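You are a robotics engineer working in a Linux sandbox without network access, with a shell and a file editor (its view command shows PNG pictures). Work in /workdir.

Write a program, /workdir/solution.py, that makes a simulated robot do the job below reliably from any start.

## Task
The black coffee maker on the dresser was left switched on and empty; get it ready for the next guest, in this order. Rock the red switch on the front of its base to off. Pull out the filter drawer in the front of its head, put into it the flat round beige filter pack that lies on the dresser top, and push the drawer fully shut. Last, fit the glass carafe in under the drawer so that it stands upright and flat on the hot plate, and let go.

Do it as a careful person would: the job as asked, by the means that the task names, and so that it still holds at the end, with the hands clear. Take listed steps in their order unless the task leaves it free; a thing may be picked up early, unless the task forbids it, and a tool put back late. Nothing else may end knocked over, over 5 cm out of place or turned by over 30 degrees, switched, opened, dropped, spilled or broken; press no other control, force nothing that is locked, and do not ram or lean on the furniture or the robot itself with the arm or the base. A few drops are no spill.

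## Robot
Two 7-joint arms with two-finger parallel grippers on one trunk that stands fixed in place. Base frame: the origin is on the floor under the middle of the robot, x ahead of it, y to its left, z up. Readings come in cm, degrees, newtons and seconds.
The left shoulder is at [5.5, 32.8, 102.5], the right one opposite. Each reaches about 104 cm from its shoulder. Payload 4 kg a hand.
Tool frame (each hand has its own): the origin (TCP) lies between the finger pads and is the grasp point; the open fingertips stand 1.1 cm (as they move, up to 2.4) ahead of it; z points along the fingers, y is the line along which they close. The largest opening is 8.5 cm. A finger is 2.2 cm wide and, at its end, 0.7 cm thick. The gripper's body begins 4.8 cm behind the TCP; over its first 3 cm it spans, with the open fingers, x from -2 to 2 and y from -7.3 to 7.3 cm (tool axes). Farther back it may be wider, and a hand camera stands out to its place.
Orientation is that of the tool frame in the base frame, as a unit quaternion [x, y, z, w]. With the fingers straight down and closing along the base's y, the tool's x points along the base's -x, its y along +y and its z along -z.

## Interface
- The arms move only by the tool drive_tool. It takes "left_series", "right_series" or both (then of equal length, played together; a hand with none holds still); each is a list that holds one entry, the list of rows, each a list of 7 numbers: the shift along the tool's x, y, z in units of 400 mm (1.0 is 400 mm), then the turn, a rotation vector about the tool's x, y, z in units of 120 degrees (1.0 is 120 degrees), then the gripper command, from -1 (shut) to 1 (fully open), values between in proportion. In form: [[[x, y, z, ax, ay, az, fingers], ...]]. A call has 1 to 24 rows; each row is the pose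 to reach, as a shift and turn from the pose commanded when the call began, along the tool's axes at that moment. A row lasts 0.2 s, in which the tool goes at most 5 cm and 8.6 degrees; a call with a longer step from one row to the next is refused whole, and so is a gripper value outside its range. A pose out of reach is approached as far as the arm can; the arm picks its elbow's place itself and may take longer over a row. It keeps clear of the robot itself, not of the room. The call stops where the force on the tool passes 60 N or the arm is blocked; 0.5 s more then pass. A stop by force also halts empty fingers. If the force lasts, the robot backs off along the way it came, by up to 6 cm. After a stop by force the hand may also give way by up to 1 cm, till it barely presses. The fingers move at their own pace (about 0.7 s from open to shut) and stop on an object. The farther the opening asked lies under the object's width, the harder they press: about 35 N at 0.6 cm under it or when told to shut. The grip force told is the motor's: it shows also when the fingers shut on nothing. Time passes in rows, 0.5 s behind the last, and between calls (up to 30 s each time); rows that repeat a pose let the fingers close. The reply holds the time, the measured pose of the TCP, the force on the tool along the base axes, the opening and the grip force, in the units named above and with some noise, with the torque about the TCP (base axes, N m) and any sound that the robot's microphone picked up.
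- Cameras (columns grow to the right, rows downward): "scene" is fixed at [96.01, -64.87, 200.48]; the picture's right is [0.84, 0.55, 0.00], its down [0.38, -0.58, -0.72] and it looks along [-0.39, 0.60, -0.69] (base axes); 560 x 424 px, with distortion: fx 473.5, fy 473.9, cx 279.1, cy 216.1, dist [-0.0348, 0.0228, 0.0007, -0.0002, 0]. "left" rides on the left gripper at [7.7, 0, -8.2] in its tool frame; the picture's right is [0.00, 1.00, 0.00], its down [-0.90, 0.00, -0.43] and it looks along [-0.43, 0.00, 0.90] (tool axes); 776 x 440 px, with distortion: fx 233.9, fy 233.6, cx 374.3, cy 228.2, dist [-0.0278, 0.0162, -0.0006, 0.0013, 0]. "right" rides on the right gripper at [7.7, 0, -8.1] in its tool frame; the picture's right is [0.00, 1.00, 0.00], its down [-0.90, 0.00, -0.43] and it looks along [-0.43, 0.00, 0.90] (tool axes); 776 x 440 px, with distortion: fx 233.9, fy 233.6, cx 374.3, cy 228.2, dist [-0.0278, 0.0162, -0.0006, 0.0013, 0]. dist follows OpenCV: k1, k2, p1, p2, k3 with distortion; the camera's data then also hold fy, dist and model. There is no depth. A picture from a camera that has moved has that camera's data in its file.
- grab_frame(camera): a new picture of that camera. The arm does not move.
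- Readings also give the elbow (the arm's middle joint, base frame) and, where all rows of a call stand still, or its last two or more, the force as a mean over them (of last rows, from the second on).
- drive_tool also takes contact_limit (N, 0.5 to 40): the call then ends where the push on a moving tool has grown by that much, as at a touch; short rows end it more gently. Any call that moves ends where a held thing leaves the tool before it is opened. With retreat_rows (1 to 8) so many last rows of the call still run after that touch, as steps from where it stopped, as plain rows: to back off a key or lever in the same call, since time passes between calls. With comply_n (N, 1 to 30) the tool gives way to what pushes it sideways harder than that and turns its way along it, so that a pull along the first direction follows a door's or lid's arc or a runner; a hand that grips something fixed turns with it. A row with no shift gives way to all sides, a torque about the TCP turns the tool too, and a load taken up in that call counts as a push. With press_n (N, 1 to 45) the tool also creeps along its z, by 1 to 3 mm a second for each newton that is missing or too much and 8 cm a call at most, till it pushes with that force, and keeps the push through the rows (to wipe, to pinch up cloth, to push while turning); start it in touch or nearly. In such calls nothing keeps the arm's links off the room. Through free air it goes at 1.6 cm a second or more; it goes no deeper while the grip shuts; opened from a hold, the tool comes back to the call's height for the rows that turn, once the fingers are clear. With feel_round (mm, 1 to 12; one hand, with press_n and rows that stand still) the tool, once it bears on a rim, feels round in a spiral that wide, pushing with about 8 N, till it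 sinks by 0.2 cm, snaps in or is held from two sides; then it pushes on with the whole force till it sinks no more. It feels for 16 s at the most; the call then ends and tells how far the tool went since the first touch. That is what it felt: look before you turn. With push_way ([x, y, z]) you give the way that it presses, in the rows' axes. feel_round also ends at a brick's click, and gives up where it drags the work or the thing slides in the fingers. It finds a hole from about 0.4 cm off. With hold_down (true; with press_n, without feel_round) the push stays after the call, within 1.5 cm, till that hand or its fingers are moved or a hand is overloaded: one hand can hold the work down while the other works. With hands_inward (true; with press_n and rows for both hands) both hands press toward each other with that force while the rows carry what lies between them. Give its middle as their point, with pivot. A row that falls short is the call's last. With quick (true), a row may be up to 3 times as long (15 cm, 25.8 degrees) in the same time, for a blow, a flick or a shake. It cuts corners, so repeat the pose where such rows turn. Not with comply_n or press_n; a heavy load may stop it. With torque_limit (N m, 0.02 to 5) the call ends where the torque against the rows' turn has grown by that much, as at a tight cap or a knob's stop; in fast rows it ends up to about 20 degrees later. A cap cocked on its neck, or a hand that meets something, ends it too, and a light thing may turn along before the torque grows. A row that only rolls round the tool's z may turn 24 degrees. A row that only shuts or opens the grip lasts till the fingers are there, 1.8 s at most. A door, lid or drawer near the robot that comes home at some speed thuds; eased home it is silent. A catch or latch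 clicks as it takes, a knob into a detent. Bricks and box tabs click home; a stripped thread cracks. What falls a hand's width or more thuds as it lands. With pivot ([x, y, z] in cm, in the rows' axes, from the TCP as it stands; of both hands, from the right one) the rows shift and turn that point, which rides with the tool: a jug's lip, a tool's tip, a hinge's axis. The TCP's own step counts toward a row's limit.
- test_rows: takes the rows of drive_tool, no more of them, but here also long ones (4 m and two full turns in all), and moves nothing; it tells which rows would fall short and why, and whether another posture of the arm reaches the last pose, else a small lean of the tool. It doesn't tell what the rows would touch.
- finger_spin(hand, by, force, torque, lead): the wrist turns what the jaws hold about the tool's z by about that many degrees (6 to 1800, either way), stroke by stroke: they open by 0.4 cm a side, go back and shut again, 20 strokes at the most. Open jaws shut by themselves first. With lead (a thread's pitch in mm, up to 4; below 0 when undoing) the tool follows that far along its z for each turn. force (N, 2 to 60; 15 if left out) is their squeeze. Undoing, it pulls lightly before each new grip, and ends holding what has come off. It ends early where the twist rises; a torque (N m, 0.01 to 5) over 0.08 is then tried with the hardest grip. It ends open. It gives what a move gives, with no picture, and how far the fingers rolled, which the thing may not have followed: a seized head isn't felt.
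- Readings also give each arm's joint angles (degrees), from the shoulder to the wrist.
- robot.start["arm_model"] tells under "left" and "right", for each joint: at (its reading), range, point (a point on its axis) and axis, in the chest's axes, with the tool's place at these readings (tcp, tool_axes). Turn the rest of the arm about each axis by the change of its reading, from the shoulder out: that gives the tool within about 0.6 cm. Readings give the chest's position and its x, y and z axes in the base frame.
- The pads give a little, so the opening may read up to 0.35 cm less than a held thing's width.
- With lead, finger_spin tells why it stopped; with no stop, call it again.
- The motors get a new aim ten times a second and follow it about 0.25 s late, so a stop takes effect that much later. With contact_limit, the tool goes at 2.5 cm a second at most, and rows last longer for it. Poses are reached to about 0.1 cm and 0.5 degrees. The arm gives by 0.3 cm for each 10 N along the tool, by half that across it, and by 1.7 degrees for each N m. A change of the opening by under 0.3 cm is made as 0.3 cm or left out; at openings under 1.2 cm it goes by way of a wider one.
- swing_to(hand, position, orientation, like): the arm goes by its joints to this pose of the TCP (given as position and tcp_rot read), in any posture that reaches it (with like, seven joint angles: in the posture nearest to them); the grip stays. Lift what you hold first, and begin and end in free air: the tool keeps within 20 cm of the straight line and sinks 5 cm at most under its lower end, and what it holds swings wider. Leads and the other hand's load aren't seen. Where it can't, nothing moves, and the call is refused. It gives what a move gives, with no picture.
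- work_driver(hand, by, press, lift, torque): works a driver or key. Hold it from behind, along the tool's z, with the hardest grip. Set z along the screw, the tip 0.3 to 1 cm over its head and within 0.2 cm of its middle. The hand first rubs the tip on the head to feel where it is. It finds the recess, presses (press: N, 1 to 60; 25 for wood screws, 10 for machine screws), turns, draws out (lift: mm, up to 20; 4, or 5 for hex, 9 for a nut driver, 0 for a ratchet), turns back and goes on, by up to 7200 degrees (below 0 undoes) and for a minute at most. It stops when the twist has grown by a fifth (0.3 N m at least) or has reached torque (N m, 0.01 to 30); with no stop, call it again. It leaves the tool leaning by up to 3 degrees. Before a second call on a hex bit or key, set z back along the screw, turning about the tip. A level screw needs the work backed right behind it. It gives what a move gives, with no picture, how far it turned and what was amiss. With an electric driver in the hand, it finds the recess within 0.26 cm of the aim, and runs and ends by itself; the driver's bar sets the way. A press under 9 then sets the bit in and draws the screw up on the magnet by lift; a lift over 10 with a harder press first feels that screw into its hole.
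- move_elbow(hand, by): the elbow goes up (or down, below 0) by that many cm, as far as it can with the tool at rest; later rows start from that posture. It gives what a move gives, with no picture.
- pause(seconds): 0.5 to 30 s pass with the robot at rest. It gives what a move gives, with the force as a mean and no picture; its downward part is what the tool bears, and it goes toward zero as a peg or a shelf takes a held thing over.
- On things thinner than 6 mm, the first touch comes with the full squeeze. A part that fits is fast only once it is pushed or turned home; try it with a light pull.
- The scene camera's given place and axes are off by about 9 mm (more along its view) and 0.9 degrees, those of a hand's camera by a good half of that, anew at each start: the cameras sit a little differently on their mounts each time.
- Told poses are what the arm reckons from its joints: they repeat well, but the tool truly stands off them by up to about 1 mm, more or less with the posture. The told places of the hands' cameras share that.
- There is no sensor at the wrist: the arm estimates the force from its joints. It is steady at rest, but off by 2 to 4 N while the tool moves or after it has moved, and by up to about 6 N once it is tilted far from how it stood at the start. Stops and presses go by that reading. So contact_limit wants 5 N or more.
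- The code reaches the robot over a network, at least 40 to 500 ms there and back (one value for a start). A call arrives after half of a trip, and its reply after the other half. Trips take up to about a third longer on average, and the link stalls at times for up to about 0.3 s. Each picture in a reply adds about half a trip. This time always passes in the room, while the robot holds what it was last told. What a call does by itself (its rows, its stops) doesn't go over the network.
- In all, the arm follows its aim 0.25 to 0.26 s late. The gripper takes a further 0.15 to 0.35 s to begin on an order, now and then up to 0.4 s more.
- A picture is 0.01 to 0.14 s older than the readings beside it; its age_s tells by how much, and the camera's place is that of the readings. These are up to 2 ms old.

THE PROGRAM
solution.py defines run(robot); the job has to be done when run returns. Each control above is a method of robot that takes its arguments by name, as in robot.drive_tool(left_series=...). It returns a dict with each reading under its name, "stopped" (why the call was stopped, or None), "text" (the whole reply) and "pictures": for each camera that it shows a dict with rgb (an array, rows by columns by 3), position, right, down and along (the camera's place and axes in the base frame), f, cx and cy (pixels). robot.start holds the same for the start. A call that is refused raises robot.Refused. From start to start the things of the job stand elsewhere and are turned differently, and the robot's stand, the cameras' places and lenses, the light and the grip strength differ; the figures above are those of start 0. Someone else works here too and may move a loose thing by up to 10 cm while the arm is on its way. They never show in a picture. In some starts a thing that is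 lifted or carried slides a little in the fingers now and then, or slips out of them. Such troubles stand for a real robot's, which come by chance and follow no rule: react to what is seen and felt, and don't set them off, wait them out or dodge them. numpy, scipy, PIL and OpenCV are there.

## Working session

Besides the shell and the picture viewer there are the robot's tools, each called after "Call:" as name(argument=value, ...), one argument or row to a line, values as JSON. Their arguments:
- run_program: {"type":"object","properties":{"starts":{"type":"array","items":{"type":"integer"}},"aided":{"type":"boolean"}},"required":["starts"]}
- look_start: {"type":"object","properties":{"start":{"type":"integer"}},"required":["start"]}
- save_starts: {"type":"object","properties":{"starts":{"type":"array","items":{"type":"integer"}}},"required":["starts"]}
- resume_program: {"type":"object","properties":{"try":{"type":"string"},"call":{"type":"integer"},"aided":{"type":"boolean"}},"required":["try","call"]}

Start 0 reads:
t: 0.0
left_position: [37.36, 33.56, 112.95]
left_tcp_rot: [0.0, 1.0, 0.0, 0.0]
left_wrist_force: [0.0, 0.0, 0.0]
left_torque: [0.0, 0.0, 0.0]
left_finger_gap: 8.51
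left_gripper_force: 0.2
left_joint angles: [-106.6, -14.6, -83.4, 89.8, -14.6, 91.9, -157.0]
left_elbow: [8.2, 21.91, 143.01]
right_position: [37.4, -33.52, 112.95]
right_tcp_rot: [-0.001, 1.0, 0.0, 0.001]
right_wrist_force: [0.0, 0.0, 0.0]
right_torque: [0.0, 0.0, 0.0]
right_finger_gap: 8.51
right_gripper_force: 0.1
right_joint angles: [-109.7, -22.0, -76.3, 89.9, -21.5, 95.1, -147.6]
right_elbow: [10.62, -17.3, 141.29]
chest position: [0.01, -0.0, 102.48]
chest axes: [[1.0, 0.0, 0.0], [0.0, 1.0, 0.0], [0.0, 0.0, 1.0]]
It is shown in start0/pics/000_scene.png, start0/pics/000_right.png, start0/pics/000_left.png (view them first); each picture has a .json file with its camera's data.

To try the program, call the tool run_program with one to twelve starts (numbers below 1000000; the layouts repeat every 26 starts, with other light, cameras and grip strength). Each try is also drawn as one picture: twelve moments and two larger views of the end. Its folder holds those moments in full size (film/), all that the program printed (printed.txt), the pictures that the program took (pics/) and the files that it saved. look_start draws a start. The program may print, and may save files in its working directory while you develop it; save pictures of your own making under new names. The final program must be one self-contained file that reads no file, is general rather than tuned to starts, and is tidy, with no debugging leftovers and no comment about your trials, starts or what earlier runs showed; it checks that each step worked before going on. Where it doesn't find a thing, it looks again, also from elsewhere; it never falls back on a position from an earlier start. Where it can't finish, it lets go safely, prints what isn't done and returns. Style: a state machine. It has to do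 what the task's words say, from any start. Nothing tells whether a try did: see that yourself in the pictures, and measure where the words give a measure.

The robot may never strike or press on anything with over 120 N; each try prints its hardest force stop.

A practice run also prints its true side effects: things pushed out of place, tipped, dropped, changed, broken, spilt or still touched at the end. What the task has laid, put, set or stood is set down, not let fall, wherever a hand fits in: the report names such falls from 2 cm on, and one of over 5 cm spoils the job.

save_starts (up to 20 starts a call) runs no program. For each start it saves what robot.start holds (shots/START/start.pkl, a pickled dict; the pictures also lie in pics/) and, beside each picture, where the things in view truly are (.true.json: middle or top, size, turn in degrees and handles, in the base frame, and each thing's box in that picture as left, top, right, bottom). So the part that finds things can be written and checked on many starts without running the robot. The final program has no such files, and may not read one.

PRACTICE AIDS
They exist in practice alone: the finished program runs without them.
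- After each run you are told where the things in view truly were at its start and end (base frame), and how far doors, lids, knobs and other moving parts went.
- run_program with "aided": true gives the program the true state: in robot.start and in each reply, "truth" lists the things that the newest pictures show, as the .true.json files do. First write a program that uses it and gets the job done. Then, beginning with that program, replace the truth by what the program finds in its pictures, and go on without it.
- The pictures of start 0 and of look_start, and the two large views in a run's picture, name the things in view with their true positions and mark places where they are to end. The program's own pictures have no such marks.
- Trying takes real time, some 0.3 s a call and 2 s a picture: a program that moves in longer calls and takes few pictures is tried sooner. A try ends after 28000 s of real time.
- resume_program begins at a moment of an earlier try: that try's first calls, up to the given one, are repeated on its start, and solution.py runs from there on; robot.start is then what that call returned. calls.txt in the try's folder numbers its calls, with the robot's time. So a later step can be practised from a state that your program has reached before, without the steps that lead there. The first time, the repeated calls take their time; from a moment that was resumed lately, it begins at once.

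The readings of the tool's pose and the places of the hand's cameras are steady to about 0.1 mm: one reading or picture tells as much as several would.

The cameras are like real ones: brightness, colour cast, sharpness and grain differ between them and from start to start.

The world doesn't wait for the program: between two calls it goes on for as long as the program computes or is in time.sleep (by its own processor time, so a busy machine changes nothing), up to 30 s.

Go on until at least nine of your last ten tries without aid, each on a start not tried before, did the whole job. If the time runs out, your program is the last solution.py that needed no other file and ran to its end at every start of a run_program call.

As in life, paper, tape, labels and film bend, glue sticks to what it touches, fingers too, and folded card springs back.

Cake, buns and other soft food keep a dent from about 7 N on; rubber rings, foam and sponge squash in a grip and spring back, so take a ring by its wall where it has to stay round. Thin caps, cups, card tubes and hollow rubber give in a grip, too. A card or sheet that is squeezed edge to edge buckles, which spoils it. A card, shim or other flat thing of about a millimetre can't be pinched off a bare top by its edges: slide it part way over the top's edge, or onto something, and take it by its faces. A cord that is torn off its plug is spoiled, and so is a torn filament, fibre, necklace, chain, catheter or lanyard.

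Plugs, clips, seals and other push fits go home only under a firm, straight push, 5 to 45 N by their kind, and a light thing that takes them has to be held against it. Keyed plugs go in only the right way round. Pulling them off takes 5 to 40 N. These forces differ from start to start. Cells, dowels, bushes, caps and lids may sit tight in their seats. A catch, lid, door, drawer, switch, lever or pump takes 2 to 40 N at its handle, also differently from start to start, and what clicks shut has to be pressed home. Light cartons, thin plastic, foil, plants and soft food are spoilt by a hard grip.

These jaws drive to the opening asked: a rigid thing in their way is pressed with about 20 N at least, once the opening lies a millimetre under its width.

```bash
cd /workdir; ls -laR . | head -50; cat start0/pics/*.json; nproc; free -g; python3 -V; pip list 2>/dev/null
```

```text
.:
total 16
drwxr-xr-x  4 agent agent 4096 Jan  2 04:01 .
drwxr-xr-x 22 root  root  4096 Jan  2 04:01 ..
drwxr-xr-x  2 agent agent 4096 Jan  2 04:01 pics
drwxr-xr-x  3 agent agent 4096 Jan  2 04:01 start0

./pics:
total 8
drwxr-xr-x 2 agent agent 4096 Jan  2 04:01 .
drwxr-xr-x 4 agent agent 4096 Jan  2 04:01 ..

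./start0:
total 12
drwxr-xr-x 3 agent agent 4096 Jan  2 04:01 .
drwxr-xr-x 4 agent agent 4096 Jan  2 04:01 ..
drwxr-xr-x 2 agent agent 4096 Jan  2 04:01 pics

./start0/pics:
total 1384
drwxr-xr-x 2 agent agent   4096 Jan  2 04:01 .
drwxr-xr-x 3 agent agent   4096 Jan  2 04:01 ..
-rw-r--r-- 1 agent agent    271 Jan  1  1970 000_left.json
-rw-r--r-- 1 agent agent 456986 Jan  1  1970 000_left.png
-rw-r--r-- 1 agent agent    273 Jan  1  1970 000_right.json
-rw-r--r-- 1 agent agent 530486 Jan  1  1970 000_right.png
-rw-r--r-- 1 agent agent    275 Jan  1  1970 000_scene.json
-rw-r--r-- 1 agent agent 403569 Jan  1  1970 000_scene.png
{"position": [29.56, 33.52, 121.2], "right": [-0.0007, 1.0, 0.0002], "down": [0.9032, 0.0005, 0.4293], "along": [0.4293, 0.0005, -0.9032], "f": 233.9, "cx": 374.3, "cy": 228.2, "fy": 233.6, "dist": [-0.0278, 0.0162, -0.0006, 0.0013, 0], "model": "radial", "age_s": 0.037}{"position": [29.71, -33.55, 121.13], "right": [-0.0018, 1.0, 0.0004], "down": [0.9024, 0.0013, 0.4309], "along": [0.4309, 0.0011, -0.9024], "f": 233.9, "cx": 374.3, "cy": 228.2, "fy": 233.6, "dist": [-0.0278, 0.0162, -0.0006, 0.0013, 0], "model": "radial", "age_s": 0.032}{"position": [96.01, -64.87, 200.48], "right": [0.8379, 0.5458, 0.0], "down": [0.3791, -0.5819, -0.7195], "along": [-0.3927, 0.6029, -0.6945], "f": 473.5, "cx": 279.1, "cy": 216.1, "fy": 473.9, "dist": [-0.0348, 0.0228, 0.0007, -0.0002, 0], "model": "radial", "age_s": 0.044}2
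               total        used        free      shared  buff/cache   available
Mem:               3           0           3           0           0           3
Swap:              0           0           0
Python 3.13.15
```

View /workdir/start0/pics/000_scene.png

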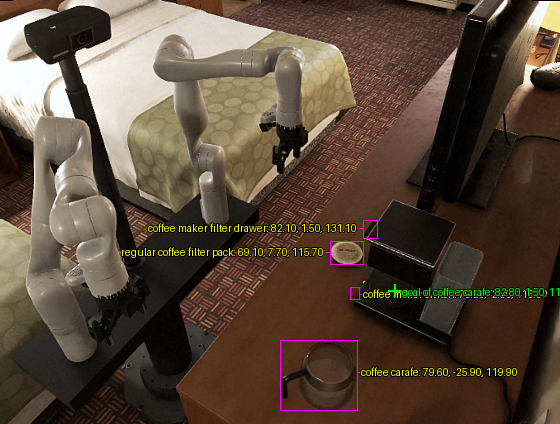

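View /workdir/start0/pics/000_right.png

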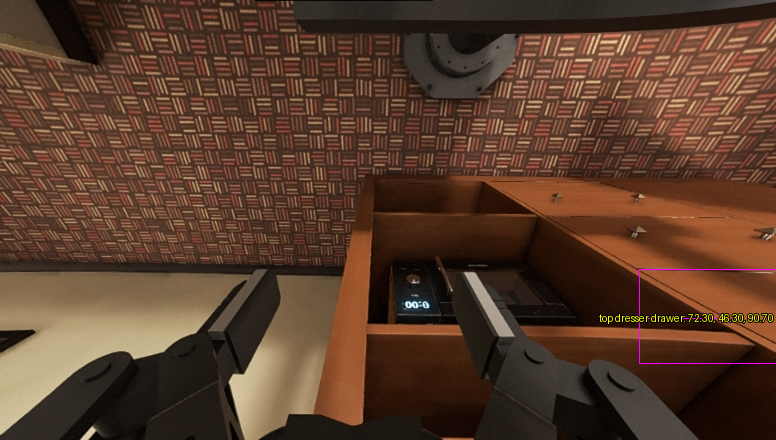

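View /workdir/start0/pics/000_left.png

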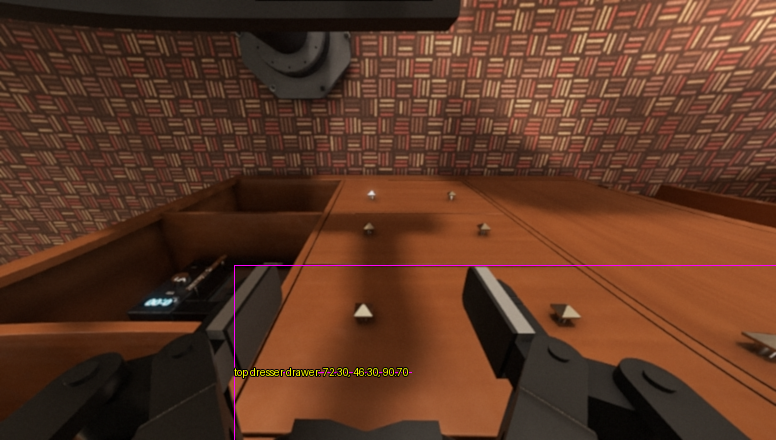

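Call:
save_starts(
  starts=[0,1,2,3,4,5,6,7,8,9,10,11,12,13,14,15,16,17,18,19],
)

```text
shots/0: start.pkl, pics/000_scene.true.json, pics/000_right.true.json, pics/000_left.true.json
shots/1: start.pkl, pics/000_scene.true.json, pics/000_right.true.json, pics/000_left.true.json
shots/2: start.pkl, pics/000_scene.true.json, pics/000_right.true.json, pics/000_left.true.json
shots/3: start.pkl, pics/000_scene.true.json, pics/000_right.true.json, pics/000_left.true.json
shots/4: start.pkl, pics/000_scene.true.json, pics/000_right.true.json, pics/000_left.true.json
shots/5: start.pkl, pics/000_scene.true.json, pics/000_right.true.json, pics/000_left.true.json
shots/6: start.pkl, pics/000_scene.true.json, pics/000_right.true.json, pics/000_left.true.json
shots/7: start.pkl, pics/000_scene.true.json, pics/000_right.true.json, pics/000_left.true.json
shots/8: start.pkl, pics/000_scene.true.json, pics/000_right.true.json, pics/000_left.true.json
shots/9: start.pkl, pics/000_scene.true.json, pics/000_right.true.json, pics/000_left.true.json
shots/10: start.pkl, pics/000_scene.true.json, pics/000_right.true.json, pics/000_left.true.json
shots/11: start.pkl, pics/000_scene.true.json, pics/000_right.true.json, pics/000_left.true.json
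shots/12: start.pkl, pics/000_scene.true.json, pics/000_right.true.json, pics/000_left.true.json
shots/13: start.pkl, pics/000_scene.true.json, pics/000_right.true.json, pics/000_left.true.json
shots/14: start.pkl, pics/000_scene.true.json, pics/000_right.true.json, pics/000_left.true.json
shots/15: start.pkl, pics/000_scene.true.json, pics/000_right.true.json, pics/000_left.true.json
shots/16: start.pkl, pics/000_scene.true.json, pics/000_right.true.json, pics/000_left.true.json
shots/17: start.pkl, pics/000_scene.true.json, pics/000_right.true.json, pics/000_left.true.json
shots/18: start.pkl, pics/000_scene.true.json, pics/000_right.true.json, pics/000_left.true.json
shots/19: start.pkl, pics/000_scene.true.json, pics/000_right.true.json, pics/000_left.true.json
```

Call:
look_start(
  start=1,
)

```text
t: 0.0
left_position: [37.36, 33.52, 112.93]
left_tcp_rot: [0.0, 1.0, 0.0, 0.0]
left_wrist_force: [0.0, 0.0, 0.0]
left_torque: [0.0, 0.0, 0.0]
left_finger_gap: 8.51
left_gripper_force: 0.0
left_joint angles: [-106.6, -14.7, -83.4, 89.8, -14.6, 91.9, -157.1]
left_elbow: [8.17, 21.9, 143.01]
right_position: [37.41, -33.51, 112.97]
right_tcp_rot: [0.0, 1.0, 0.0, 0.001]
right_wrist_force: [0.0, 0.0, 0.0]
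right_torque: [0.0, 0.0, 0.0]
right_finger_gap: 8.51
right_gripper_force: 0.0
right_joint angles: [-109.8, -22.0, -76.2, 89.8, -21.6, 95.2, -147.5]
right_elbow: [10.6, -17.3, 141.18]
chest position: [0.01, 0.0, 102.5]
chest axes: [[1.0, 0.0, 0.0], [0.0, 1.0, 0.0], [0.0, 0.0, 1.0]]
pictures: runs/002_start1/pics/000_scene.png, runs/002_start1/pics/000_right.png, runs/002_start1/pics/000_left.png
```

Call:
save_starts(
  starts=[20,21,22,23,24,25],
)

```text
shots/20: start.pkl, pics/000_scene.true.json, pics/000_right.true.json, pics/000_left.true.json
shots/21: start.pkl, pics/000_scene.true.json, pics/000_right.true.json, pics/000_left.true.json
shots/22: start.pkl, pics/000_scene.true.json, pics/000_right.true.json, pics/000_left.true.json
shots/23: start.pkl, pics/000_scene.true.json, pics/000_right.true.json, pics/000_left.true.json
shots/24: start.pkl, pics/000_scene.true.json, pics/000_right.true.json, pics/000_left.true.json
shots/25: start.pkl, pics/000_scene.true.json, pics/000_right.true.json, pics/000_left.true.json
```

```bash
cd /workdir; ls shots/0 shots/0/pics; cat shots/0/pics/000_scene.true.json; echo; python3 -c "
import pickle
s=pickle.load(open('shots/0/start.pkl','rb'))
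for k,v in s.items():
    if k=='pictures':
        for c,p in v.items(): print(c,{a:(b if a!='rgb' else b.shape) for a,b in p.items()})
    else: print(k,repr(v))
"; python3 -c "import cv2,scipy,numpy;print(cv2.__version__,scipy.__version__,numpy.__version__)"; python3 -c "import matplotlib"; python3 -c "import torch"; python3 -c "import sklearn"; python3 -c "import mujoco"; which gcc
```

```text
shots/0:
pics
start.pkl

shots/0/pics:
000_left.json
000_left.png
000_left.true.json
000_right.json
000_right.png
000_right.true.json
000_scene.json
000_scene.png
000_scene.true.json
{"time_s": 0.0, "things": [{"name": "coffee maker switch", "centre": [76.2, -2.5, 116.3], "handles": [[75.7, -2.5, 116.4]], "moves": "turns", "axis": [0.0, 1.0, 0.0], "pivot": [76.4, -2.5, 116.2], "now": 12.0, "shut_open": [-12.0, 12.0], "box": [350, 287, 359, 299]}, {"name": "coffee maker filter drawer", "centre": [82.1, 1.5, 131.1], "handles": [[76.0, 1.5, 132.2]], "moves": "slides", "axis": [-1.0, 0.0, 0.0], "now": 0.0, "shut_open": [0.0, 10.0], "box": [363, 220, 377, 238]}, {"name": "regular coffee filter pack", "centre": [69.1, 7.7, 115.7], "size": [7.5, 7.1, 1.4], "yaw": -153.0, "tilt": 0, "foot_top_z": [115.0, 116.4], "box": [330, 241, 363, 264]}, {"name": "coffee carafe", "centre": [79.6, -25.9, 119.9], "size": [14.3, 10.1, 9.8], "yaw": 51.0, "tilt": 0, "foot_top_z": [115.0, 124.8], "box": [280, 340, 357, 410]}, {"name": "coffee maker hot plate", "top": [82.8, 1.5, 117.5], "size": [10.0, 10.0], "yaw": -90.0}, {"name": "top dresser drawer", "centre": [72.3, 46.3, 90.7], "handles": [[54.9, 60.5, 95.6], [54.9, 32.0, 95.6]], "moves": "slides", "axis": [-1.0, 0.0, 0.0], "now": 0.0, "shut_open": [0.0, 35.2]}]}
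stopped None
text 't: 0.0\nleft_position: [37.36, 33.56, 112.95]\nleft_tcp_rot: [0.0, 1.0, 0.0, 0.0]\nleft_wrist_force: [0.0, 0.0, 0.0]\nleft_torque: [0.0, 0.0, 0.0]\nleft_finger_gap: 8.51\nleft_gripper_force: 0.2\nleft_joint angles: [-106.6, -14.6, -83.4, 89.8, -14.6, 91.9, -157.0]\nleft_elbow: [8.2, 21.91, 143.01]\nright_position: [37.4, -33.52, 112.95]\nright_tcp_rot: [-0.001, 1.0, 0.0, 0.001]\nright_wrist_force: [0.0, 0.0, 0.0]\nright_torque: [0.0, 0.0, 0.0]\nright_finger_gap: 8.51\nright_gripper_force: 0.1\nright_joint angles: [-109.7, -22.0, -76.3, 89.9, -21.5, 95.1, -147.6]\nright_elbow: [10.62, -17.3, 141.29]\nchest position: [0.01, -0.0, 102.48]\nchest axes: [[1.0, 0.0, 0.0], [0.0, 1.0, 0.0], [0.0, 0.0, 1.0]]'
t 0.0
left_position [37.36, 33.56, 112.95]
left_tcp_rot [0.0, 1.0, 0.0, 0.0]
left_wrist_force [0.0, 0.0, 0.0]
left_torque [0.0, 0.0, 0.0]
left_finger_gap 8.51
left_gripper_force 0.2
left_joint angles [-106.6, -14.6, -83.4, 89.8, -14.6, 91.9, -157.0]
left_elbow [8.2, 21.91, 143.01]
right_position [37.4, -33.52, 112.95]
right_tcp_rot [-0.001, 1.0, 0.0, 0.001]
right_wrist_force [0.0, 0.0, 0.0]
right_torque [0.0, 0.0, 0.0]
right_finger_gap 8.51
right_gripper_force 0.1
right_joint angles [-109.7, -22.0, -76.3, 89.9, -21.5, 95.1, -147.6]
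right_elbow [10.62, -17.3, 141.29]
chest position [0.01, -0.0, 102.48]
chest axes [[1.0, 0.0, 0.0], [0.0, 1.0, 0.0], [0.0, 0.0, 1.0]]
scene {'position': array([ 96.01, -64.87, 200.48]), 'right': array([0.8379, 0.5458, 0.    ]), 'down': array([ 0.3791, -0.5819, -0.7195]), 'along': array([-0.3927,  0.6029, -0.6945]), 'f': 473.5, 'cx': 279.1, 'cy': 216.1, 'fy': 473.9, 'dist': array([-0.0348,  0.0228,  0.0007, -0.0002,  0.    ]), 'model': 'radial', 'age_s': 0.044, 'rgb': (424, 560, 3)}
right {'position': array([ 29.71, -33.55, 121.13]), 'right': array([-1.8e-03,  1.0e+00,  4.0e-04]), 'down': array([0.9024, 0.0013, 0.4309]), 'along': array([ 0.4309,  0.0011, -0.9024]), 'f': 233.9, 'cx': 374.3, 'cy': 228.2, 'fy': 233.6, 'dist': array([-0.0278,  0.0162, -0.0006,  0.0013,  0.    ]), 'model': 'radial', 'age_s': 0.032, 'rgb': (440, 776, 3)}
left {'position': array([ 29.56,  33.52, 121.2 ]), 'right': array([-7.e-04,  1.e+00,  2.e-04]), 'down': array([9.032e-01, 5.000e-04, 4.293e-01]), 'along': array([ 4.293e-01,  5.000e-04, -9.032e-01]), 'f': 233.9, 'cx': 374.3, 'cy': 228.2, 'fy': 233.6, 'dist': array([-0.0278,  0.0162, -0.0006,  0.0013,  0.    ]), 'model': 'radial', 'age_s': 0.037, 'rgb': (440, 776, 3)}
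arm_model {'left': {'at': [-106.58, -14.64, -83.39, 89.79, -14.58, 91.88, -157.05], 'range': [[-175.0, 175.0], [-126.0, 126.0], [-175.0, 175.0], [2.0, 145.0], [-175.0, 175.0], [-117.0, 117.0], [-175.0, 175.0]], 'point': [[6.0, 33.0, -12.84], [5.48, 32.85, 0.0], [6.39, 27.57, 20.35], [8.15, 21.91, 40.55], [27.59, 29.46, 41.07], [37.34, 33.56, 41.41], [37.35, 33.54, 24.67]], 'axis': [[0.0, 0.0, -1.0], [-0.9584, -0.2854, 0.0], [0.0721, -0.2422, 0.9675], [-0.3846, 0.8883, 0.2511], [0.9205, 0.3894, 0.0326], [-0.3896, 0.921, -0.0005], [0.0, -0.0006, -1.0]], 'slides': [False, False, False, False, False, False, False], 'tcp': [37.35, 33.53, 10.46], 'tool_axes': [[-1.0, 0.0004, 0.0], [0.0004, 1.0, -0.0006], [0.0, -0.0006, -1.0]]}, 'right': {'at': [-109.71, -22.02, -76.31, 89.85, -21.5, 95.15, -147.57], 'range': [[-175.0, 175.0], [-126.0, 126.0], [-175.0, 175.0], [2.0, 145.0], [-175.0, 175.0], [-117.0, 117.0], [-175.0, 175.0]], 'point': [[6.0, -33.0, -12.84], [5.49, -32.82, 0.0], [7.55, -25.18, 19.5], [10.55, -17.26, 38.77], [28.42, -27.89, 40.44], [37.33, -33.52, 41.41], [37.37, -33.51, 24.66]], 'axis': [[0.0, 0.0, 1.0], [0.9414, -0.3373, 0.0], [-0.1265, -0.353, -0.927], [0.5266, 0.7681, -0.3643], [-0.841, 0.5333, -0.0911], [0.5355, 0.8445, 0.0008], [-0.0016, 0.0001, 1.0]], 'slides': [False, False, False, False, False, False, False], 'tcp': [37.39, -33.51, 10.46], 'tool_axes': [[-1.0, -0.001, -0.0016], [-0.001, 1.0, -0.0001], [0.0016, -0.0001, -1.0]]}}
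4.12.0 1.16.1 2.3.5Traceback (most recent call last):
  File "<string>", line 1, in <module>
    import matplotlib
ModuleNotFoundError: No module named 'matplotlib'
Traceback (most recent call last):
  File "<string>", line 1, in <module>
    import torch
ModuleNotFoundError: No module named 'torch'
Traceback (most recent call last):
  File "<string>", line 1, in <module>
    import sklearn
ModuleNotFoundError: No module named 'sklearn'
which: no gcc in (/usr/local/sbin:/usr/local/bin:/usr/sbin:/usr/bin:/sbin:/bin)
```

```bash
cd /workdir; cat > tab.py <<'E'
import json,pickle,numpy as np
for i in range(26):
    t=json.load(open(f'shots/{i}/pics/000_scene.true.json'))['things']
    d={x['name']:x for x in t}
    s=pickle.load(open(f'shots/{i}/start.pkl','rb'))
    sw=d.get('coffee maker switch');dr=d.get('coffee maker filter drawer');p=d.get('regular coffee filter pack');c=d.get('coffee carafe');h=d.get('coffee maker hot plate')
    print(i,'plate',h and (h['top'],h['yaw']),'sw',sw and (sw['handles'],sw['now']),'dr',dr and (dr['handles'],dr['axis'],dr['shut_open']),'pack',p and (p['centre'],p['size'],p['yaw']),'car',c and (c['centre'],c['size'],c['yaw']),[k for k in d if 'coffee' not in k], len(d))
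    print('    ',s['scene']['position'],s['scene']['along'],s['scene']['f'],s['left_position'],s['chest position'],s['left']['f'],s['left']['rgb'].shape,s['scene']['rgb'].shape)
E
python3 tab.py
python3 -c "
from PIL import Image
for k in range(3):
    W=Image.new('RGB',(560*3,424*3))
    for j in range(9):
        i=k*9+j
        if i<26: W.paste(Image.open(f'shots/{i}/pics/000_scene.png'),(560*(j%3),424*(j//3)))
    W.save(f'pics/sheet{k}.png')
"
```

```text
0 plate ([82.8, 1.5, 117.5], -90.0) sw ([[75.7, -2.5, 116.4]], 12.0) dr ([[76.0, 1.5, 132.2]], [-1.0, 0.0, 0.0], [0.0, 10.0]) pack ([69.1, 7.7, 115.7], [7.5, 7.1, 1.4], -153.0) car ([79.6, -25.9, 119.9], [14.3, 10.1, 9.8], 51.0) ['top dresser drawer'] 6Traceback (most recent call last):
  File "/workdir/tab.py", line 8, in <module>
    print('    ',s['scene']['position'],s['scene']['along'],s['scene']['f'],s['left_position'],s['chest position'],s['left']['f'],s['left']['rgb'].shape,s['scene']['rgb'].shape)
                 ~^^^^^^^^^
KeyError: 'scene'
```

View /workdir/pics/sheet0.png

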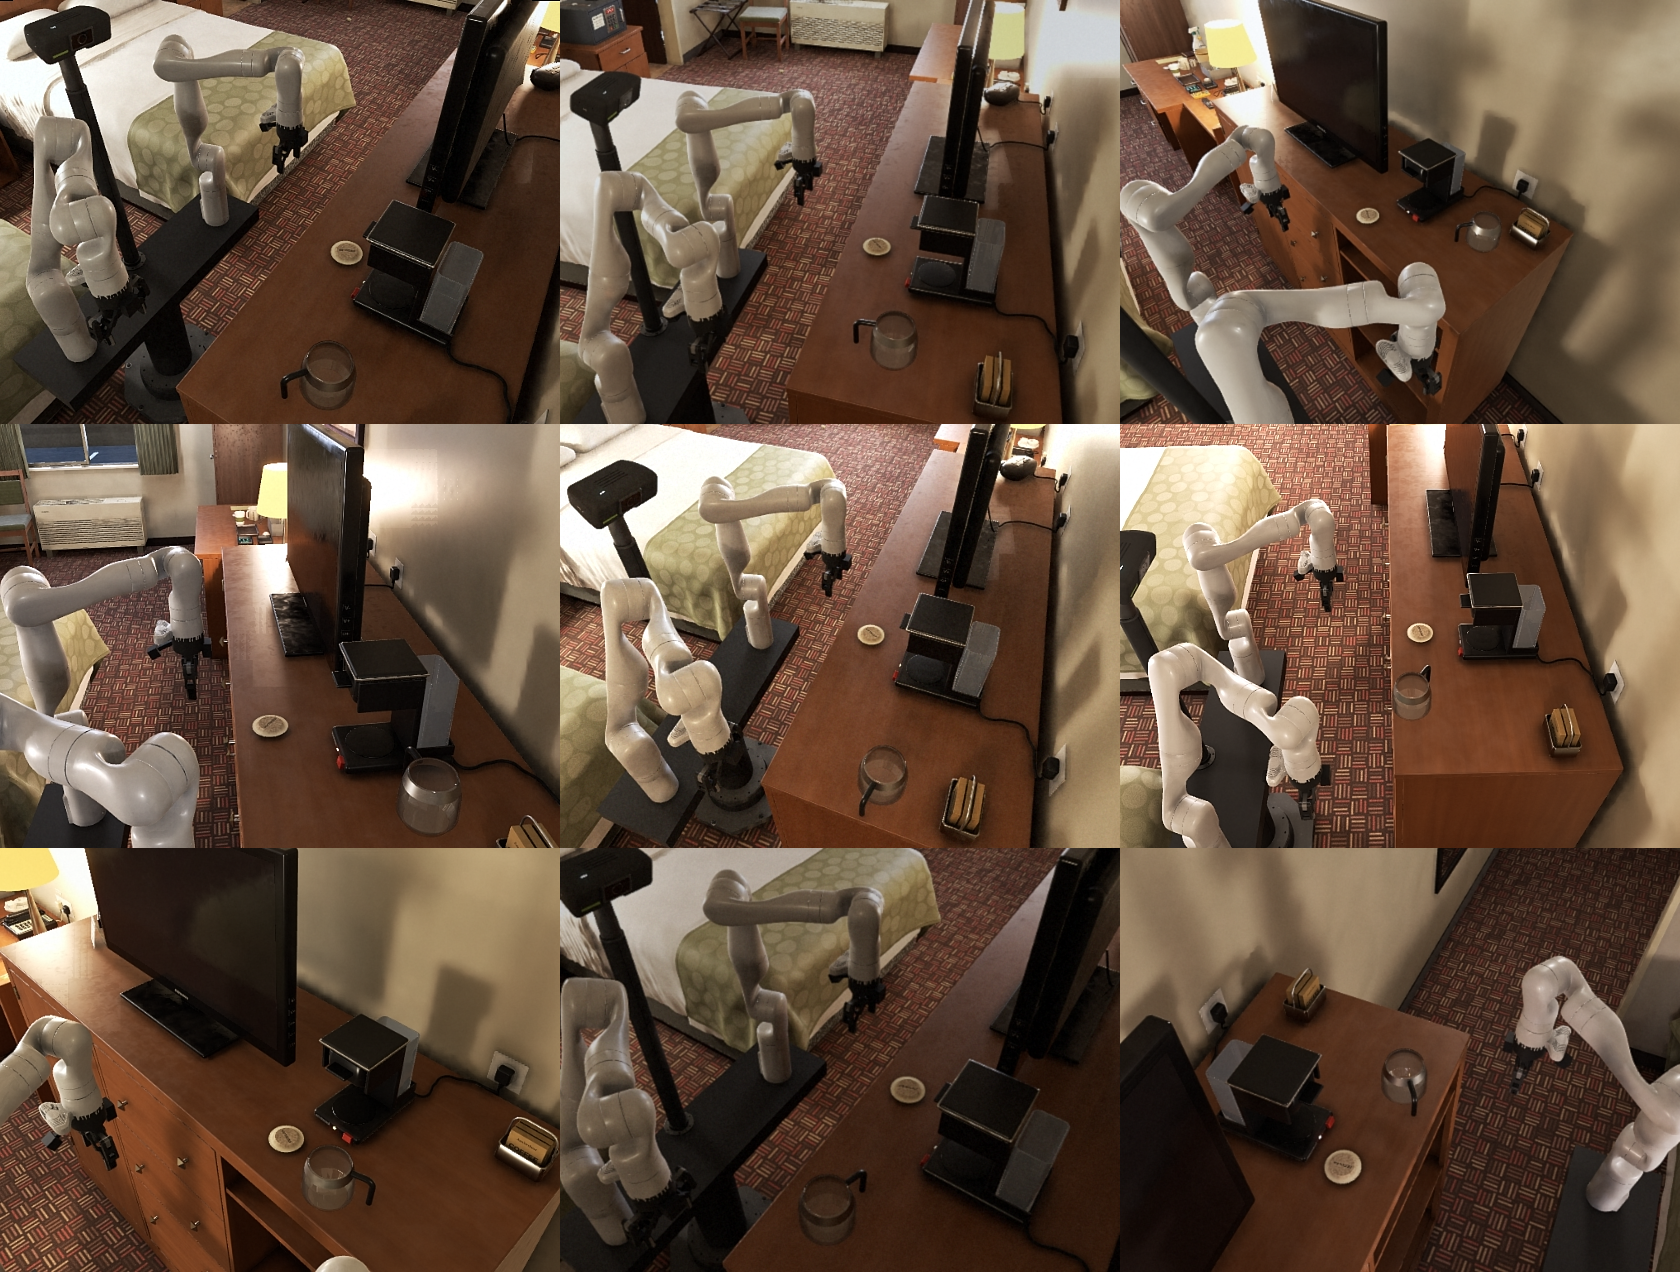

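```bash
cd /workdir; sed -i "s/s\['scene'\]/s['pictures']['scene']/g; s/s\['left'\]/s['pictures']['left']/g" tab.py; python3 tab.py
```

```text
0 plate ([82.8, 1.5, 117.5], -90.0) sw ([[75.7, -2.5, 116.4]], 12.0) dr ([[76.0, 1.5, 132.2]], [-1.0, 0.0, 0.0], [0.0, 10.0]) pack ([69.1, 7.7, 115.7], [7.5, 7.1, 1.4], -153.0) car ([79.6, -25.9, 119.9], [14.3, 10.1, 9.8], 51.0) ['top dresser drawer'] 6
     [ 96.01 -64.87 200.48] [-0.3927  0.6029 -0.6945] 473.5 [37.36, 33.56, 112.95] [0.01, -0.0, 102.48] 233.9 (440, 776, 3) (424, 560, 3)
1 plate ([82.8, 1.5, 117.5], -90.0) sw ([[75.7, -2.5, 116.4]], 12.0) dr ([[76.0, 1.5, 132.2]], [-1.0, 0.0, 0.0], [0.0, 10.0]) pack ([65.5, 10.5, 115.7], [7.5, 7.1, 1.4], 135.0) car ([74.7, -25.4, 119.9], [14.3, 10.1, 9.8], 1.0) ['top dresser drawer'] 6
     [  86.14 -106.21  209.1 ] [-0.2174  0.787  -0.5773] 546.7 [37.36, 33.52, 112.93] [0.01, 0.0, 102.5] 233.9 (440, 776, 3) (424, 560, 3)
2 plate ([77.8, 6.5, 117.5], -90.0) sw ([[70.7, 2.5, 116.4]], 12.0) dr ([[71.0, 6.5, 132.2]], [-1.0, 0.0, 0.0], [0.0, 10.0]) pack ([60.2, 14.0, 115.7], [7.5, 7.1, 1.4], -115.0) car ([78.0, -17.0, 119.9], [14.3, 10.1, 9.8], -31.0) ['top dresser drawer', 'television channel down key'] 7
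     [ 10.9  -57.98 192.99] [ 0.4854  0.5765 -0.6574] 351.2 [37.34, 33.44, 112.94] [-0.0, -0.02, 102.46] 233.9 (440, 776, 3) (424, 560, 3)
3 plate ([72.8, 1.5, 117.5], -90.0) sw ([[65.7, -2.5, 116.4]], 12.0) dr ([[66.0, 1.5, 132.2]], [-1.0, 0.0, 0.0], [0.0, 10.0]) pack ([54.2, 11.3, 115.7], [7.5, 7.1, 1.4], -132.0) car ([77.4, -14.8, 119.9], [14.3, 10.1, 9.8], -83.0) ['top dresser drawer', 'television power key', 'television channel down key', 'television volume up key', 'television volume down key'] 10
     [ 45.68 -78.92 183.98] [ 0.1074  0.8748 -0.4724] 533.5 [37.34, 33.52, 112.93] [0.01, -0.01, 102.47] 233.9 (440, 776, 3) (424, 560, 3)
4 plate ([72.8, 6.5, 117.5], -90.0) sw ([[65.7, 2.5, 116.4]], 12.0) dr ([[66.0, 6.5, 132.2]], [-1.0, 0.0, 0.0], [0.0, 10.0]) pack ([55.8, 14.5, 115.7], [7.5, 7.1, 1.4], 149.0) car ([70.7, -27.6, 119.9], [14.3, 10.1, 9.8], 78.0) ['top dresser drawer', 'television channel up key', 'television channel down key', 'television volume up key', 'television volume down key'] 10
     [ 75.4  -63.04 202.57] [-0.2364  0.6233 -0.7454] 425.0 [37.34, 33.49, 112.95] [-0.0, 0.02, 102.47] 233.9 (440, 776, 3) (424, 560, 3)
5 plate ([82.8, 11.5, 117.5], -90.0) sw ([[75.7, 7.5, 116.4]], 12.0) dr ([[76.0, 11.5, 132.2]], [-1.0, 0.0, 0.0], [0.0, 10.0]) pack ([65.2, 15.7, 115.7], [7.5, 7.1, 1.4], 104.0) car ([62.7, -8.7, 119.9], [14.3, 10.1, 9.8], -123.0) [] 5
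     [ 56.18 -91.   231.09] [ 0.0298  0.6681 -0.7434] 546.7 [37.33, 33.49, 112.9] [-0.0, -0.0, 102.48] 233.9 (440, 776, 3) (424, 560, 3)
6 plate ([82.8, 1.5, 117.5], -90.0) sw ([[75.7, -2.5, 116.4]], 12.0) dr ([[76.0, 1.5, 132.2]], [-1.0, 0.0, 0.0], [0.0, 10.0]) pack ([67.1, 6.8, 115.7], [7.5, 7.1, 1.4], 72.0) car ([63.8, -10.5, 119.9], [14.3, 10.1, 9.8], 109.0) ['top dresser drawer'] 6
     [ 12.68 -49.51 202.29] [ 0.5225  0.5649 -0.6386] 546.7 [37.37, 33.58, 112.96] [-0.01, -0.01, 102.47] 233.9 (440, 776, 3) (424, 560, 3)
7 plate ([77.8, 6.5, 117.5], -90.0) sw ([[70.7, 2.5, 116.4]], 12.0) dr ([[71.0, 6.5, 132.2]], [-1.0, 0.0, 0.0], [0.0, 10.0]) pack ([59.4, 17.0, 115.7], [7.5, 7.1, 1.4], 16.0) car ([63.2, -16.3, 119.9], [14.3, 10.1, 9.8], -105.0) ['top dresser drawer', 'television power key', 'television channel up key', 'television channel down key'] 9
     [ 90.21 -55.29 206.24] [-0.3914  0.5653 -0.7261] 546.7 [37.35, 33.53, 112.96] [0.01, -0.01, 102.48] 233.9 (440, 776, 3) (424, 560, 3)
8 plate ([77.8, 1.5, 117.5], -90.0) sw ([[70.7, -2.5, 116.4]], 12.0) dr ([[71.0, 1.5, 132.2]], [-1.0, 0.0, 0.0], [0.0, 10.0]) pack ([64.1, 5.5, 115.7], [7.5, 7.1, 1.4], 6.0) car ([59.1, -15.7, 119.9], [14.3, 10.1, 9.8], -53.0) ['top dresser drawer'] 6
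     [ 34.96  48.73 214.41] [ 0.2489 -0.573  -0.7809] 546.7 [37.33, 33.55, 112.93] [-0.01, -0.02, 102.48] 233.9 (440, 776, 3) (424, 560, 3)
9 plate ([72.8, 11.5, 117.5], -90.0) sw ([[65.7, 7.5, 116.4]], 12.0) dr ([[66.0, 11.5, 132.2]], [-1.0, 0.0, 0.0], [0.0, 10.0]) pack ([59.4, 15.0, 115.7], [7.5, 7.1, 1.4], 111.0) car ([51.4, -1.3, 119.9], [14.3, 10.1, 9.8], 97.0) ['television power key', 'television channel up key', 'television channel down key', 'top dresser drawer', 'television volume up key', 'television volume down key'] 11
     [ 60.29 -55.82 210.33] [-0.0915  0.6787 -0.7287] 546.7 [37.35, 33.54, 112.92] [-0.0, -0.0, 102.48] 233.9 (440, 776, 3) (424, 560, 3)
10 plate ([72.8, 1.5, 117.5], -90.0) sw ([[65.7, -2.5, 116.4]], 12.0) dr ([[66.0, 1.5, 132.2]], [-1.0, 0.0, 0.0], [0.0, 10.0]) pack ([59.2, 11.2, 115.7], [7.5, 7.1, 1.4], -173.0) car ([70.6, -21.1, 119.9], [14.3, 10.1, 9.8], 148.0) ['top dresser drawer', 'television power key', 'television channel up key', 'television channel down key', 'television volume up key', 'television volume down key'] 11
     [ 13.98 -67.65 184.11] [ 0.4581  0.7516 -0.4746] 515.7 [37.25, 33.61, 112.93] [-0.01, -0.01, 102.48] 233.9 (440, 776, 3) (424, 560, 3)
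11 plate ([72.8, 11.5, 117.5], -90.0) sw ([[65.7, 7.5, 116.4]], 12.0) dr ([[66.0, 11.5, 132.2]], [-1.0, 0.0, 0.0], [0.0, 10.0]) pack ([55.6, 21.7, 115.7], [7.5, 7.1, 1.4], 112.0) car ([55.6, -12.4, 119.9], [14.3, 10.1, 9.8], 57.0) ['television power key', 'television channel up key', 'television channel down key', 'top dresser drawer', 'television volume up key', 'television volume down key'] 11
     [ 68.19 -49.98 213.45] [-0.1532  0.5224 -0.8388] 459.8 [37.34, 33.56, 112.95] [-0.01, 0.02, 102.48] 233.9 (440, 776, 3) (424, 560, 3)
12 plate ([77.8, 11.5, 117.5], -90.0) sw ([[70.7, 7.5, 116.4]], 12.0) dr ([[71.0, 11.5, 132.2]], [-1.0, 0.0, 0.0], [0.0, 10.0]) pack ([59.7, 22.5, 115.7], [7.5, 7.1, 1.4], -56.0) car ([64.3, -17.7, 119.9], [14.3, 10.1, 9.8], 45.0) ['television channel up key', 'television channel down key', 'top dresser drawer'] 8
     [ 82.46 -68.78 196.14] [-0.2989  0.7107 -0.6368] 456.3 [37.35, 33.51, 112.95] [-0.01, -0.02, 102.5] 233.9 (440, 776, 3) (424, 560, 3)
13 plate ([77.8, 6.5, 117.5], -90.0) sw ([[70.7, 2.5, 116.4]], 12.0) dr ([[71.0, 6.5, 132.2]], [-1.0, 0.0, 0.0], [0.0, 10.0]) pack ([59.8, 13.7, 115.7], [7.5, 7.1, 1.4], 79.0) car ([58.7, -15.1, 119.9], [14.3, 10.1, 9.8], 40.0) ['top dresser drawer', 'television power key', 'television channel up key', 'television channel down key'] 9
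     [ 80.42 -56.11 209.45] [-0.2692  0.5691 -0.7769] 522.5 [37.33, 33.56, 112.95] [0.02, -0.01, 102.48] 233.9 (440, 776, 3) (424, 560, 3)
14 plate ([77.8, 1.5, 117.5], -90.0) sw ([[70.7, -2.5, 116.4]], 12.0) dr ([[71.0, 1.5, 132.2]], [-1.0, 0.0, 0.0], [0.0, 10.0]) pack ([63.2, 4.7, 115.7], [7.5, 7.1, 1.4], 172.0) car ([61.0, -18.8, 119.9], [14.3, 10.1, 9.8], -27.0) ['top dresser drawer'] 6
     [ 72.07 -77.92 186.78] [-0.1863  0.801  -0.5689] 432.1 [37.4, 33.51, 112.96] [-0.01, -0.02, 102.47] 233.9 (440, 776, 3) (424, 560, 3)
15 plate ([82.8, 6.5, 117.5], -90.0) sw ([[75.7, 2.5, 116.4]], 12.0) dr ([[76.0, 6.5, 132.2]], [-1.0, 0.0, 0.0], [0.0, 10.0]) pack ([67.2, 11.9, 115.7], [7.5, 7.1, 1.4], -60.0) car ([60.6, -16.2, 119.9], [14.3, 10.1, 9.8], -93.0) [] 5
     [ 27.27  55.2  207.3 ] [ 0.3905 -0.5928 -0.7044] 546.7 [37.37, 33.48, 112.99] [-0.01, -0.02, 102.5] 233.9 (440, 776, 3) (424, 560, 3)
16 plate ([72.8, 6.5, 117.5], -90.0) sw ([[65.7, 2.5, 116.4]], 12.0) dr ([[66.0, 6.5, 132.2]], [-1.0, 0.0, 0.0], [0.0, 10.0]) pack ([59.0, 15.7, 115.7], [7.5, 7.1, 1.4], 3.0) car ([56.6, -22.9, 119.9], [14.3, 10.1, 9.8], 37.0) ['top dresser drawer', 'television channel up key', 'television channel down key', 'television volume up key', 'television volume down key'] 10
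     [ 64.06 -72.01 192.86] [-0.1213  0.7541 -0.6454] 404.2 [37.36, 33.55, 112.92] [-0.01, 0.0, 102.49] 233.9 (440, 776, 3) (424, 560, 3)
17 plate ([77.8, 11.5, 117.5], -90.0) sw ([[70.7, 7.5, 116.4]], 12.0) dr ([[71.0, 11.5, 132.2]], [-1.0, 0.0, 0.0], [0.0, 10.0]) pack ([63.2, 20.1, 115.7], [7.5, 7.1, 1.4], -101.0) car ([57.3, -11.0, 119.9], [14.3, 10.1, 9.8], 113.0) ['top dresser drawer'] 6
     [ 16.74  49.31 205.5 ] [ 0.4782 -0.5088 -0.7158] 546.7 [37.36, 33.52, 112.95] [0.0, 0.0, 102.48] 233.9 (440, 776, 3) (424, 560, 3)
18 plate ([77.8, 11.5, 117.5], -90.0) sw ([[70.7, 7.5, 116.4]], 12.0) dr ([[71.0, 11.5, 132.2]], [-1.0, 0.0, 0.0], [0.0, 10.0]) pack ([60.4, 22.4, 115.7], [7.5, 7.1, 1.4], 92.0) car ([68.7, -23.2, 119.9], [14.3, 10.1, 9.8], 25.0) ['television power key', 'television channel up key', 'television channel down key', 'top dresser drawer'] 9
     [ 90.96 -57.79 203.74] [-0.3844  0.5892 -0.7107] 492.8 [37.33, 33.53, 112.93] [0.01, 0.02, 102.49] 233.9 (440, 776, 3) (424, 560, 3)
19 plate ([77.8, 1.5, 117.5], -90.0) sw ([[70.7, -2.5, 116.4]], 12.0) dr ([[71.0, 1.5, 132.2]], [-1.0, 0.0, 0.0], [0.0, 10.0]) pack ([63.2, 5.7, 115.7], [7.5, 7.1, 1.4], -103.0) car ([57.8, -12.9, 119.9], [14.3, 10.1, 9.8], -157.0) ['top dresser drawer', 'television power key', 'television channel up key'] 8
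     [ 75.96 -63.83 203.8 ] [-0.2176  0.6362 -0.7402] 499.3 [37.33, 33.56, 112.93] [0.01, 0.02, 102.46] 233.9 (440, 776, 3) (424, 560, 3)
20 plate ([77.8, 6.5, 117.5], -90.0) sw ([[70.7, 2.5, 116.4]], 12.0) dr ([[71.0, 6.5, 132.2]], [-1.0, 0.0, 0.0], [0.0, 10.0]) pack ([63.8, 12.5, 115.7], [7.5, 7.1, 1.4], 133.0) car ([57.0, -15.4, 119.9], [14.3, 10.1, 9.8], -77.0) ['top dresser drawer', 'television power key', 'television channel up key', 'television channel down key'] 9
     [ 40.53 -50.79 214.57] [ 0.1556  0.5612 -0.8129] 505.1 [37.34, 33.51, 112.92] [0.01, -0.02, 102.47] 233.9 (440, 776, 3) (424, 560, 3)
21 plate ([72.8, 6.5, 117.5], -90.0) sw ([[65.7, 2.5, 116.4]], 12.0) dr ([[66.0, 6.5, 132.2]], [-1.0, 0.0, 0.0], [0.0, 10.0]) pack ([60.6, 18.2, 115.7], [7.5, 7.1, 1.4], 79.0) car ([62.2, -24.7, 119.9], [14.3, 10.1, 9.8], -71.0) ['top dresser drawer', 'television channel up key', 'television channel down key', 'television volume up key', 'television volume down key'] 10
     [ 65.48 -70.4  194.69] [-0.135   0.7364 -0.6629] 410.0 [37.37, 33.56, 112.96] [0.0, -0.0, 102.47] 233.9 (440, 776, 3) (424, 560, 3)
22 plate ([63.1, -54.0, 117.5], -135.0) sw ([[55.3, -51.8, 116.4]], 12.0) dr ([[58.3, -49.1, 132.2]], [-0.71, 0.71, 0.0], [0.0, 10.0]) pack ([60.4, -36.2, 115.7], [7.5, 7.1, 1.4], -44.0) car ([33.2, -60.1, 119.9], [14.3, 10.1, 9.8], -33.0) [] 7
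     [ 80.08  55.47 199.46] [-0.3369 -0.6673 -0.6642] 358.9 [37.39, 33.65, 112.86] [-0.01, 0.03, 102.48] 233.9 (440, 776, 3) (424, 560, 3)
23 plate ([77.8, 11.5, 117.5], -90.0) sw ([[70.7, 7.5, 116.4]], 12.0) dr ([[71.0, 11.5, 132.2]], [-1.0, 0.0, 0.0], [0.0, 10.0]) pack ([65.7, 21.1, 115.7], [7.5, 7.1, 1.4], -16.0) car ([60.4, -22.8, 119.9], [14.3, 10.1, 9.8], -127.0) ['television channel down key', 'top dresser drawer'] 7
     [ 50.76 -77.81 188.36] [ 0.0478  0.8328 -0.5515] 432.8 [37.32, 33.54, 112.94] [-0.01, -0.01, 102.48] 233.9 (440, 776, 3) (424, 560, 3)
24 plate ([82.8, 6.5, 117.5], -90.0) sw ([[75.7, 2.5, 116.4]], 12.0) dr ([[76.0, 6.5, 132.2]], [-1.0, 0.0, 0.0], [0.0, 10.0]) pack ([68.3, 14.5, 115.7], [7.5, 7.1, 1.4], 51.0) car ([83.0, -22.4, 119.9], [14.3, 10.1, 9.8], -122.0) [] 5
     [ 17.52 -96.77 211.28] [ 0.377   0.7493 -0.5445] 546.7 [37.32, 33.53, 112.94] [0.0, 0.01, 102.47] 233.9 (440, 776, 3) (424, 560, 3)
25 plate ([82.8, 1.5, 117.5], -90.0) sw ([[75.7, -2.5, 116.4]], 12.0) dr ([[76.0, 1.5, 132.2]], [-1.0, 0.0, 0.0], [0.0, 10.0]) pack ([69.5, 11.4, 115.7], [7.5, 7.1, 1.4], 170.0) car ([81.0, -32.7, 119.9], [14.3, 10.1, 9.8], 94.0) ['top dresser drawer'] 6
     [ 72.49 -81.89 194.63] [-0.1369  0.7634 -0.6312] 431.6 [37.35, 33.54, 112.95] [0.01, 0.01, 102.49] 233.9 (440, 776, 3) (424, 560, 3)
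```

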